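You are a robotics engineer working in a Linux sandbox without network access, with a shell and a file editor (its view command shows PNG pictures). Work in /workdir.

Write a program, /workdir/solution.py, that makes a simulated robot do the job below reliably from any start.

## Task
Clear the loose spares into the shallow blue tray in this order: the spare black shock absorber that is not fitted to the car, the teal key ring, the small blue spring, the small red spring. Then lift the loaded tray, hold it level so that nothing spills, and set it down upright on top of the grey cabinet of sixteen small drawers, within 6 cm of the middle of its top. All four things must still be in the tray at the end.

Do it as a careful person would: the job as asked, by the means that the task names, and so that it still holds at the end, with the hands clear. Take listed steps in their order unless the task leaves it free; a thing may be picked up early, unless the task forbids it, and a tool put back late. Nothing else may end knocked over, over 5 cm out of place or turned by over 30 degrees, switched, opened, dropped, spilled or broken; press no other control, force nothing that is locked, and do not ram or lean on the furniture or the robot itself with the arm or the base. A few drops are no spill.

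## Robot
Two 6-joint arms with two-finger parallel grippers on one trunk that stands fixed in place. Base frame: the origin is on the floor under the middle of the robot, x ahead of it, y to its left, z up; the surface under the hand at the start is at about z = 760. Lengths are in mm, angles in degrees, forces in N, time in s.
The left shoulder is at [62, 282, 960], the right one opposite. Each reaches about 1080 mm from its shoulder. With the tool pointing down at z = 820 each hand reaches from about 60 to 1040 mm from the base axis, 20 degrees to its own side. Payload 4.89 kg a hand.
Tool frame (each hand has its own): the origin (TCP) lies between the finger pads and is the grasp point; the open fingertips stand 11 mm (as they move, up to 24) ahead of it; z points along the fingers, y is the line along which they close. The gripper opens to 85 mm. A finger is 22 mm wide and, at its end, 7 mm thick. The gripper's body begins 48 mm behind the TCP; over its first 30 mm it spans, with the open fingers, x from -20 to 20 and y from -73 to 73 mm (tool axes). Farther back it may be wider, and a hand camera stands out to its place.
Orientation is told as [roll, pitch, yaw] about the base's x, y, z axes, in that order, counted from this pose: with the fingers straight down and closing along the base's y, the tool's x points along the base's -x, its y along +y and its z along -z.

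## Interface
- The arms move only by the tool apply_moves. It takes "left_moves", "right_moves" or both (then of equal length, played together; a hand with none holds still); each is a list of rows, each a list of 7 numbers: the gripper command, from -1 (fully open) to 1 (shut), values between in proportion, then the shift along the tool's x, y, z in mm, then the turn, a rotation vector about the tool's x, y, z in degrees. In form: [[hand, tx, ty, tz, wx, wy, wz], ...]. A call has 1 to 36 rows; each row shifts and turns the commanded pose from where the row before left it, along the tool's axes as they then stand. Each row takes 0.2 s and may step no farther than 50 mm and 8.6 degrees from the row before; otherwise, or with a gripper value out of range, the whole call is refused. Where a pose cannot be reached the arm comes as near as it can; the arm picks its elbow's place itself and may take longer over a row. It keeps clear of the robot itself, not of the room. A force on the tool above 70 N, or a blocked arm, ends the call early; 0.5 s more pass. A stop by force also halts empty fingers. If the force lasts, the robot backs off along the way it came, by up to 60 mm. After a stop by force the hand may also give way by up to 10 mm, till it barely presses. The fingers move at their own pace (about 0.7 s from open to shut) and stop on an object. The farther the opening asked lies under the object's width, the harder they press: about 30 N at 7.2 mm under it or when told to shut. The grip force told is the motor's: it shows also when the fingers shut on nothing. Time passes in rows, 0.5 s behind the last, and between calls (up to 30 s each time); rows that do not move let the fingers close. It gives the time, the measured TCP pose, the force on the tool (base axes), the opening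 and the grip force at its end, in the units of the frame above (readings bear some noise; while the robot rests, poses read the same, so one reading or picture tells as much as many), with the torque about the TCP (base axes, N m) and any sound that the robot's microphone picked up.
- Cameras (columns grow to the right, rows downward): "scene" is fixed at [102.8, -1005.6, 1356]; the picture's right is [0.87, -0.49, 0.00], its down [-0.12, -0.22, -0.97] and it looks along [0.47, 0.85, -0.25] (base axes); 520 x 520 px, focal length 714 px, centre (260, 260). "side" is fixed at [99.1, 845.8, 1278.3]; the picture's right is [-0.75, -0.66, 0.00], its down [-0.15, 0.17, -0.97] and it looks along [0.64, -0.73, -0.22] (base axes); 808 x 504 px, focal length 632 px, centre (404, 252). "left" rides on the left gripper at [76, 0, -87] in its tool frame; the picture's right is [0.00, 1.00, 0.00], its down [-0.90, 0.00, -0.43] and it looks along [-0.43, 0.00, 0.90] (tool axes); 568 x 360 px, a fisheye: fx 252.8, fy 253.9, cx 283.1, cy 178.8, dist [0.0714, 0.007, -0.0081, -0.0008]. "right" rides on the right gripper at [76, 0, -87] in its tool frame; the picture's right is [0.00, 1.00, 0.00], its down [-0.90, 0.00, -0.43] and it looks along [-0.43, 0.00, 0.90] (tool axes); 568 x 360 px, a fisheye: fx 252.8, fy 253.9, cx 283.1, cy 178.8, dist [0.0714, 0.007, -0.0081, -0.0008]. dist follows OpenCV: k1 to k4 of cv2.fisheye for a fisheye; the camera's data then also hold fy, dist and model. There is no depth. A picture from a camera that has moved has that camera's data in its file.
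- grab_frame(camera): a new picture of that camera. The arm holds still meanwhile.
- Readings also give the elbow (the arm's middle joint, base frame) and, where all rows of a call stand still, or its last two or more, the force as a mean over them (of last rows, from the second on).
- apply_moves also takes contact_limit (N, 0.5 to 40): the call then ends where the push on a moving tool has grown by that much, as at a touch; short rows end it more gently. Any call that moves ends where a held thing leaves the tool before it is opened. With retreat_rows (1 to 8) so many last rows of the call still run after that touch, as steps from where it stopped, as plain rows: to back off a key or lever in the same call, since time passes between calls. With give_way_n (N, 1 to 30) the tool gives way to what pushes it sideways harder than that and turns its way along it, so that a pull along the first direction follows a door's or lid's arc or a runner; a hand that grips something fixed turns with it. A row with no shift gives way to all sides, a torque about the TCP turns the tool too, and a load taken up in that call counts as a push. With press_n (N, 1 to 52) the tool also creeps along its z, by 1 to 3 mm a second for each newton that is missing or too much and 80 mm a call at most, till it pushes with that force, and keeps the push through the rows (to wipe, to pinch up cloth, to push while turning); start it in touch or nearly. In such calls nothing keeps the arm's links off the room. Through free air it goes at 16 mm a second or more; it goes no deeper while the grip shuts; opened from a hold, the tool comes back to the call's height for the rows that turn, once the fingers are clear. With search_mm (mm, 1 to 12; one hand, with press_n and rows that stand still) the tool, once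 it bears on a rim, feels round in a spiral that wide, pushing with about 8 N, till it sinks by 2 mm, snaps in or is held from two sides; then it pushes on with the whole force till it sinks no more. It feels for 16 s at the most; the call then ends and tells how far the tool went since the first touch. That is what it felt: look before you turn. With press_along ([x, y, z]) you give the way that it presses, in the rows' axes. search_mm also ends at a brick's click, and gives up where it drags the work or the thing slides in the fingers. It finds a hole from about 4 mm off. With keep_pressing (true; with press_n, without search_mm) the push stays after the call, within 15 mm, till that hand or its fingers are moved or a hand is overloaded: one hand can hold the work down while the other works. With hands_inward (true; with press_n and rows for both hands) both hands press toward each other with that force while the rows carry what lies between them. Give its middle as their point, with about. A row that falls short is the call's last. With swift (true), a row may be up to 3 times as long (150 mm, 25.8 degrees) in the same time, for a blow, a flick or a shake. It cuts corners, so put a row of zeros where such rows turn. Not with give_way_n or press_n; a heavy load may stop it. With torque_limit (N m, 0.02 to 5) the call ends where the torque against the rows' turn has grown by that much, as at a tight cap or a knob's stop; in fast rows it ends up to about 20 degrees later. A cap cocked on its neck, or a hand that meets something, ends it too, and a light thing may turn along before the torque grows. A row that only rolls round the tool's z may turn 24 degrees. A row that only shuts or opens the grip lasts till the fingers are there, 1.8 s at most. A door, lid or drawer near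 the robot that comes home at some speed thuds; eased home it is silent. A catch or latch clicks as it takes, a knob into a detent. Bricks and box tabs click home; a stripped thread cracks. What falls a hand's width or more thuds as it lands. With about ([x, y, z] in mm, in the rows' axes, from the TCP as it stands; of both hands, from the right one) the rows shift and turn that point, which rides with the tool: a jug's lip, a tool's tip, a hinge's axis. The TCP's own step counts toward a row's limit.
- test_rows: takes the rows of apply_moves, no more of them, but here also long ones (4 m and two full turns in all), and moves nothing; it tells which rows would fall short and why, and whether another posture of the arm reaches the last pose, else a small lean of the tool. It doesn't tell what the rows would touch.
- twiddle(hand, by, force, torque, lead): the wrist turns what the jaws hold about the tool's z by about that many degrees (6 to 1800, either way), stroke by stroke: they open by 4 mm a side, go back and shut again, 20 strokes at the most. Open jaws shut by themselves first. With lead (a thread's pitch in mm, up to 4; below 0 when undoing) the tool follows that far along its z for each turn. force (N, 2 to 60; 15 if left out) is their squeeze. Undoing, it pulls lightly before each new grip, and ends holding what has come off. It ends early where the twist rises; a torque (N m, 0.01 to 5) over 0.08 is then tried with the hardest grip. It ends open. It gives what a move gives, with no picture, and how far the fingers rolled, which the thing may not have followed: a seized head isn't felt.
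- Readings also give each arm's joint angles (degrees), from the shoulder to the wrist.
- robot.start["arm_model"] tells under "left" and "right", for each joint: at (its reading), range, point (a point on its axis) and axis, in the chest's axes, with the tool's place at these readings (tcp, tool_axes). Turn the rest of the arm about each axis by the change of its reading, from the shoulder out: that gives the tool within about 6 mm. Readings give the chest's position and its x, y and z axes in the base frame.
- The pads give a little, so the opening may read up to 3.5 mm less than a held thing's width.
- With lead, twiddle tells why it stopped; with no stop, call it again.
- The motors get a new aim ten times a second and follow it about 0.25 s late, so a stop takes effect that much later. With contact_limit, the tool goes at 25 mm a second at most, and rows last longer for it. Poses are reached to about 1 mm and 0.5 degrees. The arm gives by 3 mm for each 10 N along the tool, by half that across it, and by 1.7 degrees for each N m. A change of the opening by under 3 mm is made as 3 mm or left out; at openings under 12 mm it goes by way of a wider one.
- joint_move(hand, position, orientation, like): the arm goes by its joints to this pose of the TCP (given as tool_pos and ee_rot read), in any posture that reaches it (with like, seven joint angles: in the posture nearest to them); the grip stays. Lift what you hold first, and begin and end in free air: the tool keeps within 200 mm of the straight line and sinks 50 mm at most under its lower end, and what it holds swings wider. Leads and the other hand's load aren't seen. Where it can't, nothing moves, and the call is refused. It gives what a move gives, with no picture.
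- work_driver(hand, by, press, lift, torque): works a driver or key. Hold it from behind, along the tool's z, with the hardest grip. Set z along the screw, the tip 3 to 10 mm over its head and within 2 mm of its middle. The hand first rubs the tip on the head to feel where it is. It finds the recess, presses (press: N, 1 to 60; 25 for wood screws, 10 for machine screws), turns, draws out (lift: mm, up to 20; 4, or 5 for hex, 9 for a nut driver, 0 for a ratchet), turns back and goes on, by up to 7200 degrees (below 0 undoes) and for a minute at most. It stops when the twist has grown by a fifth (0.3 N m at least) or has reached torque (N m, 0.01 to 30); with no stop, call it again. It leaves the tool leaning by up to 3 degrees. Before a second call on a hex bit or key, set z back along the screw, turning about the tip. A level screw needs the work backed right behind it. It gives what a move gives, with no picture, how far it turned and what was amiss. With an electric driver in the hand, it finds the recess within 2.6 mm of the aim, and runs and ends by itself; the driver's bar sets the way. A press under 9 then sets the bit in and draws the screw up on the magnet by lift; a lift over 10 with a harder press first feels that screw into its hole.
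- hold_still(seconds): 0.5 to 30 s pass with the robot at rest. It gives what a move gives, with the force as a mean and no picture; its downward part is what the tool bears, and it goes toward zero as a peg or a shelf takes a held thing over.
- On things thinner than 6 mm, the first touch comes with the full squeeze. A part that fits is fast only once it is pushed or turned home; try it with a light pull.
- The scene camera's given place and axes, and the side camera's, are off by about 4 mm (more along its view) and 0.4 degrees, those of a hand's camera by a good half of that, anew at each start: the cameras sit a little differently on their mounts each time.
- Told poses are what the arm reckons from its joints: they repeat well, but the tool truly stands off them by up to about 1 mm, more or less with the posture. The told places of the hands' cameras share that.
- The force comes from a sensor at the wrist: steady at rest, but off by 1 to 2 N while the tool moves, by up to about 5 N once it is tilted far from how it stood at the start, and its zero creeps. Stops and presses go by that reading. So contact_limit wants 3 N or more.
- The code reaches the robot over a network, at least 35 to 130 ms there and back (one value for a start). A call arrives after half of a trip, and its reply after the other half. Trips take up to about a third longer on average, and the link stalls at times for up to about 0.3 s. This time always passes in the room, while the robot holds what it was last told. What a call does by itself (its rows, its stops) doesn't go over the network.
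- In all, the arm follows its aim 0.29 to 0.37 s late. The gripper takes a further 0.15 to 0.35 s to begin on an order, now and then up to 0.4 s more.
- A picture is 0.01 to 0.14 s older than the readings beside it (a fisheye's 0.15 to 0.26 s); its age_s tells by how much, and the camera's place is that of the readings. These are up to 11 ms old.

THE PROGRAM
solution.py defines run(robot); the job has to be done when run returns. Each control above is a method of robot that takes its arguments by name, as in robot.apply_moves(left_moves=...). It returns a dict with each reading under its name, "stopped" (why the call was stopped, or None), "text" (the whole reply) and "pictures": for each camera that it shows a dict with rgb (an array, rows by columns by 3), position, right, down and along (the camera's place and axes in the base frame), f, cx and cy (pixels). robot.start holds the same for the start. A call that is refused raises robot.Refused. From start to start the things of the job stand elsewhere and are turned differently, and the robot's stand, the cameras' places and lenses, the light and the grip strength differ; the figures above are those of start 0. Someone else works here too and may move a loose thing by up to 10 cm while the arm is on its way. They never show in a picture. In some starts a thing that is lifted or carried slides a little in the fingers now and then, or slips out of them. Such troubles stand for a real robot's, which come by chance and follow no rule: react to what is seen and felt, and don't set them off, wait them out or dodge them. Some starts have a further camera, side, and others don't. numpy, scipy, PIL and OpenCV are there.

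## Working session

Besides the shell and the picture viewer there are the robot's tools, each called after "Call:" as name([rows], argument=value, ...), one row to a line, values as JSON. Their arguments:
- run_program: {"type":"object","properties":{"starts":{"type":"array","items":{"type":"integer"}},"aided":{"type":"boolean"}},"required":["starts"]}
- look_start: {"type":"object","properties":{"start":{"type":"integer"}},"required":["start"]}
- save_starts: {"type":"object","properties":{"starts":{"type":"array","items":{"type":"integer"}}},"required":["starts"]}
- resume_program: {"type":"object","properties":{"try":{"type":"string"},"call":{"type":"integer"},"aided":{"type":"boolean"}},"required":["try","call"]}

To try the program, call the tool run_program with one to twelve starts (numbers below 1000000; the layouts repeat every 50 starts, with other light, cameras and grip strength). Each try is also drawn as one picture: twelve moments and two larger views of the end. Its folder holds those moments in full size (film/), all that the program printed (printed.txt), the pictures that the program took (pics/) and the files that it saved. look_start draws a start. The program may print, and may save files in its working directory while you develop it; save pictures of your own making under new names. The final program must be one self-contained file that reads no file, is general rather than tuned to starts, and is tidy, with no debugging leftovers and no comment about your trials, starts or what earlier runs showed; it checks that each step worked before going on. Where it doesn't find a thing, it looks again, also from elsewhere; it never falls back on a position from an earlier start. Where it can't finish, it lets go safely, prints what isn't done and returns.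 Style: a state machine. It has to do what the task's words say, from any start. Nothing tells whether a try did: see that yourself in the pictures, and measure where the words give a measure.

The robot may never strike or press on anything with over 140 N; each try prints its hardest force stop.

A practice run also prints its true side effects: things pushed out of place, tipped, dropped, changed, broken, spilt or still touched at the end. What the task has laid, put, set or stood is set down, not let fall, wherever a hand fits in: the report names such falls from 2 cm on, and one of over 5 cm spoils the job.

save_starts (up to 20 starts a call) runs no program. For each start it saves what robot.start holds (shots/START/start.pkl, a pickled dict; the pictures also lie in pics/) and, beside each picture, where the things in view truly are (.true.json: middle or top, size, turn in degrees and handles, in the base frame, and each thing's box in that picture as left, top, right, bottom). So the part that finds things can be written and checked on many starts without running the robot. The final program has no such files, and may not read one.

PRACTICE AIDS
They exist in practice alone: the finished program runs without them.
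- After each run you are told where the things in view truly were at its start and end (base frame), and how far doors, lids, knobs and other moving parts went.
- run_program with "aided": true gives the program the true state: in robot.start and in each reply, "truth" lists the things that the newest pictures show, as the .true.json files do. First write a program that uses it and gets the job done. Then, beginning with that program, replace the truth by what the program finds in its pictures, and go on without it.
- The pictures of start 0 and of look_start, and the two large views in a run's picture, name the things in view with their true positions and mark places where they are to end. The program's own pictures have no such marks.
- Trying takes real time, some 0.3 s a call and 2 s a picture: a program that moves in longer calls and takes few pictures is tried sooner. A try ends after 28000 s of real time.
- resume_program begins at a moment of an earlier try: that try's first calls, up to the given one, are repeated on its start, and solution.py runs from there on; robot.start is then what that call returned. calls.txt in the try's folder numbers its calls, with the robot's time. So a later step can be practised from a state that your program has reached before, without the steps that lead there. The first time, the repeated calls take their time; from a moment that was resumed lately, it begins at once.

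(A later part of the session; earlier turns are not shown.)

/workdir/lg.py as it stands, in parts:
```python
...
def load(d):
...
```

```bash
cd /workdir && cat devwrap.py && cat t26.py && python t26.py 10 2>&1 | tail -70
```

```text
# ======== development logging
import pickle as _pickle, time as _time, traceback as _tb
_LOG = []; _TXT = open('log.txt', 'w'); _TRUTH = {}; _JOB = []; _STATE = ['']; _SNAPS = []; _NOTED = {}
def _say(*a):
    print(*a, file=_TXT, flush=True)
def _f(v): return '[' + ' '.join('%.1f' % x for x in np.ravel(v)) + ']'
def _desc(p):
    R = turned(UP, -p.yaw) @ p.axes
    if p.axes[2, 2] > 0: return '%s yaw %.1f tilt %.1f' % (_f(p.at), p.yaw, p.tilt)
    return '%s yaw %.0f pitch %.0f roll %.0f' % (_f(p.at), wrapped(p.yaw + 180), -np.degrees(np.arcsin(R[2, 0])), np.degrees(np.arcsin(R[1, 2])))
_TN = {'shock': 'shock absorber', 'fob': 'key ring', 'spring': 'shock spring'}
def _err(truth, name, mid):
    c = [x for x in truth or [] if x['name'] == name and 'centre' in x]
    if not c: return 'no truth'
    x = min(c, key=lambda x: np.linalg.norm(np.array(x['centre']) - mid))
    return 'true-est %s yaw %.0f tilt %s' % (_f(np.array(x['centre']) - mid), x.get('yaw', 0), x.get('tilt'))
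class _Spy:
    def __init__(s, robot): s.r = robot; s.start = robot.start; s.Refused = robot.Refused; s.n = 0; s.truth = None
    def __getattr__(s, name):
        def call(**kw):
            try: r = getattr(s.r, name)(**kw)
            except s.Refused as e: _say('  !! refused', e); raise
            s.n += 1
            if name == 'grab_frame': s.truth = r.get('truth')
            else:
                h = 'left' if 'left_moves' in kw else 'right'
                rows = kw.get(h + '_moves', [])
                snd = [l for l in r['text'].splitlines() if 'sound' in l.lower() or 'heard' in l.lower() or 'thud' in l]
                _say('   #%d %s %s n%d t%.0f' % (s.n, name[:5], h[0], len(rows), r['clock']), _f(r[h + '_tool_pos']), _f(r[h + '_ee_rot']), 'w', r[h + '_gripper_width'], r[h + '_finger_force'], 'F', _f(r[h + '_wrist_force']), (r['stopped'] or '')[:110], *['SOUND ' + x[:80] for x in snd])
            return r
        return call
def _new(x):
    k = (x['name'], tuple(x['centre']), x.get('yaw')); n = k not in _TRUTH; _TRUTH[k] = 1
    return n
_look = Arm.look
def _look2(arm):
    v = _look(arm); t = arm.robot.truth; job = _JOB[0]
    _LOG.append(dict(n=arm.robot.n, hand=arm.name, picture=v.picture, tool=(v.tool.at, v.tool.axes), opening=v.opening, mount=arm.mount_error.copy(), white=arm.white, truth=t, state=_STATE[0], spare=job.spare and job.spare.name))
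    new = [x for x in (t or []) if 'centre' in x and x['name'] in ('shock absorber','parts tray','key ring','shock spring') and _new(x)]
    _say('   #%d look %d %s' % (arm.robot.n, len(_LOG) - 1, arm.name[0]), ' | '.join('%s %s %.0f' % (x['name'][:9], _f(x['centre']), x.get('yaw',0)) + (' tilt %.0f' % x['tilt'] if x.get('tilt') else '') for x in new) if _STATE[0] not in ('scan_bench', 'find_cabinet') else '')
    if arm.load and t: _say('  held', job.spare.name if job.spare else 'tray', 'yaw %.0f' % arm.held.yaw, _err(t, _TN[job.spare.kind] if job.spare else 'parts tray', arm.held.outward(arm.load.size * UP / 2)))
    return v
Arm.look = _look2
def _snap(job, tag, extra=None):
    r = job.room; P = lambda p: None if p is None else (p.at.copy(), p.axes.copy())
    _SNAPS.append(dict(tag=tag, n=len(_LOG), extra=extra, cabinet=P(r.cabinet), tray=P(r.tray), filled=None if r.clutter is None else np.packbits(r.clutter.filled),
        spares={s.name: (P(p.pose), p.size) for s, p in r.spares.items()}, contents={s.name: (P(p.pose), p.size) for s, p in r.contents.items()},
        arms=[(P(a.pose), a.opening, a.load and (P(a.load.pose), a.load.size, a.load.width)) for a in job.arms], spare=job.spare and job.spare.name))
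def _notes(job):
    r = job.room; t = job.arms[0].robot.truth
    now = {s.name: _desc(p.pose) + ' ' + _f(p.size) + ' ' + '|' + _err(t, _TN[s.kind], p.middle) for s, p in r.spares.items()}
    now.update({'in tray ' + s.name: _desc(p.pose) + ' |' for s, p in r.contents.items()})
    if r.tray: now['tray'] = _desc(r.tray) + ' |' + _err(t, 'parts tray', r.tray.at + 10 * UP)
    if r.cabinet: now['cabinet'] = _desc(r.cabinet) + ' |'
        if _NOTED.get(k) != v.split('|')[0]: _NOTED[k] = v.split('|')[0]; _say('  noted', k, v)
def _wrap(name):
    f = getattr(Job, name)
    def g(self, *a, **k):
        if not a and not k:
            _notes(self); _STATE[0] = name; _say('==', name, self.spare.name if self.spare else '', 'cpu %.0f' % _time.process_time())
            if name != 'choose' or len(_SNAPS) < 3: _snap(self, name)
        try: r = f(self, *a, **k)
        except Setback as e:
            if not hasattr(e, 'said'): _say('  !!', name, e); e.said = 1
            if name == 'travel': _snap(self, 'fail', (a[0].name, a[1].at, a[1].axes))
            raise
        if name == 'lower': _say('  lower goal', _desc(a[1]), 'above %.1f' % r)
        if name == 'best_of': _say('  grasp cost %.1f skew %.0f open %.0f' % (r.cost, r.skew, r.opening), 'makeshift' if r.makeshift else '')
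        if name in ('confirm_tray', 'look_at_tray'): _notes(self)
        if name == 'tray_has_slid' and a[0].load: _say('  in hand', 'SLID' if r else '', _desc(a[0].held), _err(a[0].robot.truth, 'parts tray', a[0].held.outward(10 * UP)))
        return r
    setattr(Job, name, g)
for _n, _v in list(vars(Job).items()):
    if callable(_v) and not _n.startswith('_') and _n != 'run' and not isinstance(_v, staticmethod): _wrap(_n)
def run(robot):
    try: _JOB.append(Job(_Spy(robot))); _JOB[0].run()
    except Exception:
        _say(_tb.format_exc()); print(_tb.format_exc()[-600:])
    _pickle.dump(_LOG, open('log.pkl', 'wb')); _pickle.dump((_SNAPS, {k: v for k, v in robot.start.items() if k != 'pictures'}), open('snaps.pkl', 'wb'))
from lg import *
import re
rows=[]
for d in sorted(glob.glob('runs/01[3-9]_*')+glob.glob('runs/02*')):
    if int(d[5:8])<int(sys.argv[1]): continue
    L=open(d+'/log.txt').read().split('\n== '); E=pickle.load(open(d+'/log.pkl','rb'))
    for b in L:
        if not b.startswith('pick key') or 'lower goal' not in b: continue
        i=int(re.search(r'look (\d+)',b).group(1)); t=[x for x in E[i]['truth'] if x['name']=='key ring']
        if not t: continue
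        t=t[0]; m=re.search(r'n1 t\d+ \[(.*?)\] \[(.*?)\] w (\S+)',b[b.index('lower goal'):])
        if not m: continue
        at=np.array(m.group(1).split(),float); R=Rotation.from_euler('xyz',np.array(m.group(2).split(),float),degrees=True).as_matrix()@FINGERS_DOWN; tool=Pose(at,R)
        est=[x for x in re.findall(r'noted key ring \[(.*?)\] yaw (\S+)','\n'.join(L[:L.index(b)]))][-1]; ey=float(est[1])
        fob=Pose.level(t['centre'],ey); fob=Pose(fob.outward([-6,-5,0]),fob.axes); fob.at[2]=773 if t['centre'][2]>772 else 760
        tip=fingertip_depth(17); c=fob.inward(tool.outward(box_corners((-11,11),(-8.5,8.5),(tip,))))
        lo=c[:2].mean(0),c[2:].mean(0); lo=sorted(lo,key=lambda p:p[2])
        g=re.search(r'grasp cost (\S+) skew (\S+)',b); p=re.search(r'pitch (\S+) roll (\S+) above (\S+)',b)
        print(d[5:].replace('start',''),'FAIL' if '!!' in b else 'ok  ','w',m.group(3),'skew',g.group(2),'p',p.group(1),'r',p.group(2),'a',p.group(3),'low',lo[0].round(1),'high',lo[1].round(1),'dyaw %.0f'%wrapped(t['yaw']-ey))
013_0 FAIL w 50.5 skew 50 p 30 r -4 a -3.2 low [1.9 7.7 2.3] high [-10.3  -6.9  13.3] dyaw 11
013_0 ok   w 37.3 skew 20 p 36 r -4 a -0.7 low [4.  4.1 2. ] high [-12.7  -2.   15. ] dyaw 13
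013_1 FAIL w 32.0 skew 0 p -6 r 0 a 1.8 low [ 5.7 -0.2  0.7] high [-16.1  -0.1   3. ] dyaw 11
013_1 ok   w 33.3 skew 10 p 12 r -0 a -9.4 low [5.  2.9 0.5] high [-16.2  -0.9   5. ] dyaw 4
013_13 FAIL w 32.6 skew 0 p 6 r 0 a -0.1 low [ 6.   2.3 -0.2] high [-15.9   2.2   2.1] dyaw 10
013_13 FAIL w 46.2 skew 40 p -12 r 4 a -0.8 low [-10.9  -4.2   1.9] high [5.7 9.5 6.5] dyaw 10
013_13 ok   w 36.6 skew 20 p 6 r -4 a -4.4 low [-12.8  -2.2   2. ] high [7.8 5.4 4.3] dyaw 13
013_17 FAIL w 37.3 skew 20 p 24 r -4 a 0.7 low [-11.3  -0.9   2.8] high [ 7.6  5.9 11.7] dyaw 10
013_17 ok   w 37.3 skew 20 p 36 r 0 a 0.3 low [-10.4  -1.4   0.5] high [ 6.3  4.7 13.5] dyaw 9
013_2 ok   w 32.0 skew 0 p -0 r 0 a -1.1 low [6.3 0.7 0.5] high [-15.7   0.8   0.5] dyaw 12
013_4 ok   w 32.4 skew 0 p -12 r 0 a 2.9 low [5.8 0.8 1.2] high [-15.7   0.8   5.9] dyaw 11
013_5 ok   w 32.3 skew 0 p -0 r 0 a 0.5 low [-14.7   1.    0.4] high [7.3 1.  0.4] dyaw 11
013_6 ok   w 32.5 skew 0 p -0 r 0 a -0.9 low [ 6.9  1.8 -0.7] high [-15.1   1.9  -0.7] dyaw 12
014_0 FAIL w 0.0 skew 70 p 30 r -0 a -6.2 low [6.6 1.4 6.5] high [  0.1 -16.4  17.7] dyaw 11
014_0 FAIL w 41.3 skew 0 p 24 r -0 a -1.2 low [27.4  8.5  0.9] high [7.3 8.4 9.9] dyaw 14
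014_0 ok   w 28.4 skew 10 p 36 r -4 a 0.2 low [1.9 0.6 1.7] high [-15.6  -2.5  14.7] dyaw 12
014_12 ok   w 31.5 skew 0 p -0 r 0 a 1.1 low [8.  0.9 0.9] high [-14.    1.    0.9] dyaw 10
014_14 FAIL w 0.0 skew -70 p 24 r -0 a -6.0 low [3.9 8.1 6.3] high [ 10.9 -10.7  15.3] dyaw 12
014_14 ok   w 31.9 skew 0 p 24 r -0 a 0.5 low [-8.5  0.7  1.4] high [11.6  0.8 10.3] dyaw 12
014_15 ok   w 32.4 skew 0 p 6 r 0 a 0.1 low [ 4.6 -0.9  0.6] high [-17.2  -1.    2.9] dyaw 11
014_16 ok   w 32.0 skew 0 p 6 r 4 a 0.6 low [6.1 1.1 2.9] high [-15.8   1.2   5.3] dyaw 11
014_7 ok   w 43.5 skew 35 p 24 r -0 a 0.3 low [2.1 2.3 1.3] high [-14.5  -9.1  10.2] dyaw 10
014_7 FAIL w 34.5 skew 10 p 24 r 0 a -0.9 low [0.4 1.  0.1] high [-19.3  -2.5   9.2] dyaw 10
014_7 ok   w 34.0 skew 10 p 18 r -0 a -0.9 low [4.1 1.6 0.2] high [-16.5  -2.    7. ] dyaw 10
014_8 ok   w 32.0 skew 0 p 30 r -0 a -0.6 low [0.4 0.4 0.8] high [-18.5   0.3  12. ] dyaw 11
014_9 FAIL w 31.7 skew 0 p 12 r 0 a 1.7 low [-11.4  -0.1   0.5] high [10.2 -0.1  5.1] dyaw 11
014_9 ok   w 45.2 skew -10 p 12 r 0 a -1.1 low [-10.8   8.3   0.9] high [10.4  4.5  5.6] dyaw 12
015_15 ok   w 31.5 skew 0 p 6 r 0 a -0.7 low [ 5.1 -0.1  0.2] high [-16.8  -0.2   2.4] dyaw 11
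015_18 FAIL w 0.0 skew -70 p 18 r -0 a -7.2 low [ 3.5 11.2  5.7] high [10.6 -8.5 12.6] dyaw 11
015_18 FAIL w 45.2 skew -10 p 24 r 4 a -1.3 low [-11.    6.9   2.8] high [ 8.7  3.3 11.7] dyaw 12
015_18 ok   w 45.2 skew -10 p 30 r -0 a -1.2 low [-8.4  5.4  1.3] high [10.3  2.1 12.4] dyaw 12
015_20 FAIL w 56.8 skew -35 p 18 r 0 a -3.9 low [6.9 5.7 1.3] high [-10.2  17.7   8.1] dyaw 11
015_20 ok   w 32.0 skew 0 p 24 r -0 a 0.3 low [1.6 0.2 1.3] high [-18.4   0.2  10.3] dyaw 12
015_21 ok   w 31.6 skew 0 p -0 r 0 a 0.5 low [-14.1   0.4   1.9] high [7.9 0.3 1.9] dyaw 10
015_22 ok   w 32.5 skew 0 p 12 r -0 a 1.8 low [-12.5   0.9   0.9] high [9.  0.9 5.6] dyaw 10
015_23 ok   w 34.0 skew 10 p 30 r -4 a -3.6 low [2.7 0.2 0.9] high [-16.   -3.   11.9] dyaw 10
015_24 ok   w 32.4 skew 0 p 18 r -0 a -0.1 low [-10.9   1.2  -0.1] high [10.   1.2  6.7] dyaw 10
015_24 ok   w 31.7 skew 0 p 12 r 0 a 0.4 low [-12.9   0.4   0. ] high [8.6 0.5 4.7] dyaw 10
015_8 ok   w 45.2 skew -10 p 18 r 0 a -4.4 low [4.1 5.3 0.8] high [-16.6   8.9   7.5] dyaw 11
Traceback (most recent call last):
  File "/workdir/t26.py", line 6, in <module>
    L=open(d+'/log.txt').read().split('\n== '); E=pickle.load(open(d+'/log.pkl','rb'))
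      ~~~~^^^^^^^^^^^^^^
FileNotFoundError: [Errno 2] No such file or directory: 'runs/016_start0/log.txt'
```

```bash
cd /workdir && cat src/d_room.py && cat src/a_geometry.py
```

```text
# ---------------------------------------------------------------- what stands in the way

class Clutter:
    """What stands on the bench: the cells through which no camera has seen open ground."""
    LOW, HIGH, CELL = np.array([260.0, -560.0, BENCH_Z + 4]), np.array([1180.0, 560.0, 965.0]), 5.0
    NEIGHBOURS = ndimage.generate_binary_structure(2, 1)[:, :, None]

    def __init__(self, cabinet):
        self.cabinet = cabinet
        axes = [np.arange(low, high, self.CELL) for low, high in zip(self.LOW, self.HIGH)]
        self.grid = np.stack(np.meshgrid(*axes, indexing="ij"), -1).astype(np.float32)
        self.filled = box_distance(self.grid, cabinet, CABINET_SIZE) > 12
        self._distances = None

    def open_ground(self, view):
        """Pixels on the bench, on flat mats or on the room beyond; pixels on the cabinet."""
        def wide(mask):
            return cv2.morphologyEx(mask.astype(np.uint8), cv2.MORPH_OPEN, np.ones((9, 9)))

        def slope(light):
            return np.hypot(*np.gradient(np.log(light)))

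        def blurred(image):
            return cv2.GaussianBlur(image, (0, 0), 2.5)

        bench = wide((slope(view.light) < 0.035) & (neutral(view) > 0.6) & (view.light > 0.5))
        blue = wide((view.blue > 0.2) & (view.red < -0.25))
        mean = blurred(view.light)
        woven = ((blurred(np.abs(view.light - mean)) > 0.06 * mean) & (slope(mean) < 0.045)
                 & (mean > 0.14) & (mean < 0.45) & (np.abs(blurred(view.red)) < 0.15))
        woven = cv2.dilate(wide(cv2.erode(woven.astype(np.uint8), None)), np.ones((7, 7)))
        pixels = np.indices(view.shape)[::-1].transpose(1, 2, 0)
        far = self.cabinet.inward(view.on_plane(pixels, BENCH_Z))[..., 0] > CABINET_SIZE[0] / 2
        room = wide(far & (view.blue < -0.08) & (view.light > 0.25))
        cabinet = view.silhouette(self.cabinet.outward(CABINET_SHAPE))
        ground = cv2.dilate(bench | blue | woven | room, np.ones((3, 3))) > 0
        return (ground & view.open & ~cabinet,
                (wide(view.light > 0.25) > 0) & view.open & cabinet)

    def carve(self, view):
        """Free the cells that lie before open ground, or before the cabinet."""
        ground, cabinet = self.open_ground(view)
        cells = self.grid[self.filled]
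        kind = view.lookup(ground + 2 * cabinet, cells)
        eye = self.cabinet.inward(view.origin)
        local = self.cabinet.inward(cells[kind == 2])
        before = np.any((np.abs(local) > CABINET_SIZE / 2) & (local * eye > 0)
                        & (np.abs(eye) > CABINET_SIZE / 2) & [True, True, False], axis=1)
        keep = kind == 0
        keep[kind == 2] = ~before
        self.filled[self.filled] = keep
        self._distances = None

    def forget(self, pose, size):
        """Free the cells of a thing that is tracked by itself."""
        self.filled[self.filled] = box_distance(self.grid[self.filled], pose, size) > 0
        self._distances = None

    def solid(self):
        """The columns that rise from the bench, the tall ones widened.

        Filled cells that float, with nothing to bear them, are only unseen.
        """
        solid = self.filled.copy()
        for level in range(10, solid.shape[2]):
            solid[:, :, level] &= solid[:, :, level - 3:level].any(axis=2)
        solid[:, :, 6:] = ndimage.maximum_filter(solid[:, :, 6:], footprint=self.NEIGHBOURS)
        bodies, _ = ndimage.label(solid, np.ones((3, 3, 3)))
        solid &= np.isin(bodies, bodies[:, :, :5])
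        return np.logical_or.accumulate(solid[:, :, ::-1], axis=2)[:, :, ::-1]

    def distance(self, points):
        if self._distances is None:
            self._distances = ndimage.distance_transform_edt(~self.solid(), sampling=self.CELL)
        index = np.moveaxis((points - self.LOW) / self.CELL, -1, 0)
        return (ndimage.map_coordinates(self._distances, index, order=1, mode="nearest")
                + np.maximum(points[..., 2] - self.HIGH[2], 0))


class Room:
    """What the arms have to keep clear of, and where the things of the job were last seen.

    The places of the spares on the bench are in the base frame, those of the tray's contents
    in the tray's. The tray is None while it is in a hand or not found.
    """
    UNSEEN_CORNER = Pose.level([1000.0, -720.0, 1200.0]), np.array([560.0, 600.0, 600.0])

    def __init__(self):
        self.cabinet = self.clutter = self.tray = None
        self.spares, self.contents, self.first_seen = {}, {}, {}

    @property
    def cabinet_top(self):
        return self.cabinet.outward(CABINET_SIZE * UP)

    def ground_under(self, point):
        over_cabinet = (np.abs(self.cabinet.inward(point)[:2]) < CABINET_SIZE[:2] / 2).all()
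        return np.array([*point[:2], self.cabinet_top[2] if over_cabinet else BENCH_Z])

    def take_in(self, views):
        """Learn from views what else stands on the bench."""
        def unmoved(thing, pose):
            return np.linalg.norm(pose.at - self.first_seen.setdefault(thing, pose.at)) < 18

        for view in views:
            self.clutter.carve(view)
        if self.tray is not None and unmoved("tray", self.tray):
            self.clutter.forget(self.tray, TRAY_SIZE + [12, 12, 60])
        for spare, place in self.spares.items():
            if unmoved(spare, place.pose):
                pose = Pose.level([*place.pose.at[:2], BENCH_Z], place.pose.yaw)
                top = place.pose.at[2] + place.size[2] - BENCH_Z + 30
                self.clutter.forget(pose, (*place.size[:2] + 14, top))
                if spare.kind == "fob":
                    self.clutter.forget(pose @ Pose.level([20, 6, 0]), (38, 38, top))

    def in_tray(self, point):
        return self.tray is not None and box_distance(point, self.tray, TRAY_SIZE + 6 * UP) < 0

    def find_spare(self, views, spare, z, near=None):
        """The place of a spare outside the tray that two or more views agree on, or None."""
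        for _, point, group in candidates(views, spare, z):
            too_far = near is not None and np.linalg.norm(point - near) > 200
            too_high = point[2] > self.ground_under(point)[2] + 55
            if len(group) > 1 and not (too_far or too_high or self.in_tray(point)):
                return place_of(spare, group, z)
        return None

    def furniture_gaps(self, points):
        """Distance to the cabinet, to its drawers' pulls and to where the cameras do not look."""
        boxes = [self.UNSEEN_CORNER]
        if self.cabinet is not None:
            pulls = self.cabinet @ Pose.level([-CABINET_SIZE[0] / 2, 0, 30])
            boxes += [(self.cabinet, CABINET_SIZE),
                      (pulls, (2 * DRAWER_PULL, *CABINET_SIZE[1:] - 30))]
        return np.min([box_distance(points, *box) for box in boxes], axis=0)

    def thing_gaps(self, points, ignore=()):
        """Distance to the nearest loose thing."""
        boxes = {spare: (place.pose, place.size) for spare, place in self.spares.items()}
        if self.tray is not None:
            boxes["tray"] = self.tray, TRAY_SIZE
            boxes.update({spare: (self.tray @ place.pose, place.size)
                          for spare, place in self.contents.items()})
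        gaps = [box_distance(points, *box) for thing, box in boxes.items() if thing not in ignore]
        if self.clutter is not None:
            gaps.append(self.clutter.distance(points))
        return np.min(gaps + [np.full(points.shape[:-1], 200.0)], axis=0)

    def gaps(self, points, ignore=()):
        return np.minimum(self.thing_gaps(points, ignore), self.furniture_gaps(points))

    def risk(self, centres, radii, margins, ignore=()):
        """For each row of spheres: 0 if clear by their margins, 1 at a touch, inf at furniture."""
        furniture = self.furniture_gaps(centres) - margins / 2
        gaps = np.minimum(self.thing_gaps(centres, ignore), furniture)
        gaps = np.where(margins > 10, np.minimum(gaps, centres[..., 2] - BENCH_Z), gaps)
        risk = np.maximum(1 - (gaps - radii) / margins, 0)
        hits = (furniture - radii < -3).any(axis=-1)
        return np.where(hits, np.inf, risk.max(axis=-1) + 0.03 * risk.sum(axis=-1))
"""Clear four spares into the blue tray and set the tray on the drawer cabinet.

Everything is found with the two hand cameras. Lengths are mm, angles degrees,
all in the base frame unless a name says otherwise. The job itself is the state
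machine in class Job at the end of this file.
"""
from collections import Counter
from contextlib import suppress
from dataclasses import dataclass, replace
from itertools import product

import cv2
import numpy as np
from scipy import ndimage
from scipy.optimize import least_squares
from scipy.spatial import ConvexHull, cKDTree
from scipy.spatial.transform import Rotation

BENCH_Z = 760.0
UP = np.array([0.0, 0.0, 1.0])
FINGERS_DOWN = np.diag([-1.0, 1.0, -1.0])
FULL_OPENING = 85.0
CABINET_SIZE = np.array([160.0, 400.0, 300.0])
DRAWER_PULL = 12.0
TRAY_SIZE = np.array([100.0, 75.0, 20.0])
TRAY_WALL = 3.0
TRAY_FLOOR = 4.0
HOVER = 50.0
SKIM = 22.0
RELEASE_GAP = 5.0


# ---------------------------------------------------------------- geometry

def unit(vector):
    return vector / np.maximum(np.linalg.norm(vector, axis=-1, keepdims=True), 1e-9)


def turned(axis, degrees):
    """The rotation matrix of a turn about an axis."""
    return Rotation.from_rotvec(np.radians(degrees) * np.asarray(axis, float)).as_matrix()


def heading(vector):
    return float(np.degrees(np.arctan2(vector[1], vector[0])))


def wrapped(degrees, period=360.0):
    return (degrees + period / 2) % period - period / 2


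@dataclass(frozen=True)
class Pose:
    """A frame: its origin, and its axes as the columns of a matrix."""
    at: np.ndarray
    axes: np.ndarray

    @staticmethod
    def level(at, yaw=0.0):
        return Pose(np.array(at, float), turned(UP, yaw))

    @staticmethod
    def tool(at, yaw=0.0, pitch=0.0, roll=0.0):
        """Fingers down; pitch swings their tips toward the yaw, roll to its left."""
        lean = turned([0, 1, 0], -pitch) @ turned([1, 0, 0], roll)
        return Pose(np.array(at, float), turned(UP, yaw) @ lean @ FINGERS_DOWN)

    @property
    def yaw(self):
        return heading(self.axes[:, 0])

    @property
    def tilt(self):
        return float(np.degrees(np.arccos(np.clip(self.axes[2, 2], -1, 1))))

    def __matmul__(self, other):
        return Pose(self.outward(other.at), self.axes @ other.axes)

    def inverse(self):
        return Pose(-self.at @ self.axes, self.axes.T)

    def outward(self, points):
        """Points of this frame, in the frame around it."""
        return np.asarray(points, float) @ self.axes.T + self.at

    def inward(self, points):
        return (np.asarray(points, float) - self.at) @ self.axes

    def shifted(self, shift):
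        return Pose(self.at + shift, self.axes)

    def facing_like(self, other):
        """This level pose or its half turn, whichever is nearer to the other's yaw."""
        return Pose.level(self.at, other.yaw + wrapped(self.yaw - other.yaw, 180))

    def turn_to(self, other):
        """The rotation vector, in this frame's axes, that leads to the other's."""
        return Rotation.from_matrix(self.axes.T @ other.axes).as_rotvec(degrees=True)

    def steps_to(self, other, step, turn):
        """Evenly spaced poses up to the other one, which is the last of them."""
        shift, spin = other.at - self.at, self.turn_to(other)
        count = int(max(np.linalg.norm(shift) / step, np.linalg.norm(spin) / turn)) + 1
        parts = np.arange(1, count + 1)[:, None] / count
        spins = Rotation.from_rotvec(parts * spin, degrees=True).as_matrix()
        return [Pose(self.at + part * shift, self.axes @ s) for part, s in zip(parts, spins)]


def box_corners(xs, ys, zs):
    return np.array(list(product(xs, ys, zs)), float)


def box_around(size):
    """The corners of a box that stands on the origin."""
    return box_corners((-0.5, 0.5), (-0.5, 0.5), (0, 1)) * size


def rounded_rectangle(length, width, radius, z):
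    angles = np.radians([0, 30, 60, 90])
    quarter = (np.array([length / 2 - radius, width / 2 - radius])
               + radius * np.column_stack([np.cos(angles), np.sin(angles)]))
    return np.array([[sx * x, sy * y, z] for sx, sy in product((1, -1), repeat=2)
                     for x, y in quarter])


def box_distance(points, pose, size):
    """Signed distance to a box that stands on the origin of the pose."""
    beyond = np.abs(pose.inward(points) - [0, 0, size[2] / 2]) - np.asarray(size) / 2
    return (np.linalg.norm(np.maximum(beyond, 0), axis=-1)
            + np.minimum(beyond.max(axis=-1), 0))


def fingertip_depth(opening):
    """How far ahead of the TCP the fingertips stand: they swing on a parallel linkage."""
    return np.sqrt(57.15 ** 2 - (opening / 2 - 6.2) ** 2) - 33.1


def finger_pad(opening, side):
    tip = fingertip_depth(opening)
    return box_corners((-11, 11), side * (opening / 2 + np.array([0, 7])), (tip, tip - 37))


def hand_parts(opening):
    """Convex pieces of the gripper that show in its own camera, in the tool frame."""
    tip, half = fingertip_depth(opening), opening / 2
    parts = [box_corners((-20, 20), (-40, 40), (-51, -75))]
    for side in (1, -1):
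        knuckle = box_corners((-20, 20), side * (half + np.array([0, 26])), (tip - 42, tip - 52))
        parts += [finger_pad(opening, side),
                  box_corners((-9, 9), side * (half + np.array([4, 14])), (tip - 4, tip - 42)),
                  np.vstack([knuckle, box_corners((-20, 20), (side * 5, side * 70), (-75,))])]
    return parts


TRAY_SHAPE = np.vstack([rounded_rectangle(*TRAY_SIZE[:2] - 0.4, 9.8, 18.8),
                        rounded_rectangle(*TRAY_SIZE[:2] - 2.4, 8.8, 3.3)])
CABINET_SHAPE = box_around(CABINET_SIZE)
```

```bash
cd /workdir && ls shots | tr '\n' ' '; python - <<'E'
import glob,json,numpy as np
for s in sorted(int(x.split('/')[1]) for x in glob.glob('shots/*')):
    if s>=30 and s<50: continue
    T={}
    for f in glob.glob(f'shots/{s}/**/*.true.json',recursive=True):
        d=json.load(open(f)); d=d if isinstance(d,list) else d.get('things',d)
        for x in d: T.setdefault(x['name'],x)
    g=lambda n:(T[n].get('centre') or T[n].get('top'),T[n].get('yaw')) if n in T else None
    print(s,'fob',g('key ring'),'board',g('plastic pit board'),T.get('plastic pit board',{}).get('size'),'cab',g('small parts cabinet top'))
E
```

```text
0 1 10 11 12 13 14 15 16 17 18 19 2 20 21 22 23 24 25 26 27 28 29 3 4 5 6 7 8 9 0 fob ([908.0, 76.0, 777.0], 180.0) board None None cab ([985.0, 315.0, 1060.0], -90.0)
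1 fob ([839.0, -111.0, 777.0], 91.0) board None None cab ([985.0, 265.0, 1060.0], -90.0)
2 fob ([840.0, 27.0, 777.0], 62.0) board None None cab ([985.0, 315.0, 1060.0], -90.0)
3 fob ([963.0, -23.0, 777.0], 117.0) board None None cab ([935.0, 265.0, 1060.0], -90.0)
4 fob ([793.0, -201.0, 777.0], -50.0) board None None cab ([935.0, 265.0, 1060.0], -90.0)
5 fob ([832.0, -10.0, 777.0], -87.0) board None None cab ([935.0, 315.0, 1060.0], -90.0)
6 fob ([806.0, -42.0, 777.0], 50.0) board None None cab ([935.0, 265.0, 1060.0], -90.0)
7 fob ([936.0, -15.0, 777.0], 176.0) board None None cab ([985.0, 265.0, 1060.0], -90.0)
8 fob ([817.0, -34.0, 777.0], -132.0) board None None cab ([935.0, 215.0, 1060.0], -90.0)
9 fob ([855.0, 0.0, 777.0], 94.0) board None None cab ([935.0, 265.0, 1060.0], -90.0)
10 fob ([966.0, 31.0, 777.0], 178.0) board None None cab ([935.0, 315.0, 1060.0], -90.0)
11 fob ([799.0, -100.0, 777.0], 24.0) board None None cab ([935.0, 265.0, 1060.0], -90.0)
12 fob ([790.0, -24.0, 777.0], -138.0) board None None cab ([935.0, 265.0, 1060.0], -90.0)
13 fob ([891.0, -93.0, 777.0], -143.0) board None None cab ([985.0, 215.0, 1060.0], -90.0)
14 fob ([943.0, 23.0, 777.0], 92.0) board None None cab ([985.0, 315.0, 1060.0], -90.0)
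15 fob ([912.0, -121.0, 777.0], -123.0) board None None cab ([985.0, 215.0, 1060.0], -90.0)
16 fob ([847.0, -237.0, 777.0], -101.0) board None None cab ([985.0, 215.0, 1060.0], -90.0)
17 fob ([970.0, 67.0, 777.0], -10.0) board None None cab ([985.0, 315.0, 1060.0], -90.0)
18 fob ([918.0, 10.0, 777.0], 135.0) board None None cab ([985.0, 265.0, 1060.0], -90.0)
19 fob ([797.0, 17.0, 777.0], 148.0) board None None cab ([935.0, 315.0, 1060.0], -90.0)
20 fob ([956.0, -61.0, 777.0], -82.0) board None None cab ([935.0, 215.0, 1060.0], -90.0)
21 fob ([871.0, -120.0, 777.0], -104.0) board None None cab ([935.0, 215.0, 1060.0], -90.0)
22 fob ([905.0, 9.0, 777.0], -38.0) board None None cab ([985.0, 315.0, 1060.0], -90.0)
23 fob ([904.0, 52.0, 777.0], -153.0) board None None cab ([935.0, 315.0, 1060.0], -90.0)
24 fob ([954.0, -26.0, 777.0], 20.0) board None None cab ([985.0, 265.0, 1060.0], -90.0)
25 fob ([801.0, -137.0, 777.0], -70.0) board None None cab ([935.0, 315.0, 1060.0], -90.0)
26 fob ([861.0, -84.0, 777.0], 67.0) board None None cab ([935.0, 215.0, 1060.0], -90.0)
27 fob ([783.0, -229.0, 777.0], -72.0) board None None cab ([935.0, 215.0, 1060.0], -90.0)
28 fob ([784.0, -238.0, 777.0], -89.0) board None None cab ([935.0, 265.0, 1060.0], -90.0)
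29 fob ([847.0, -30.0, 777.0], 123.0) board None None cab ([935.0, 315.0, 1060.0], -90.0)
```

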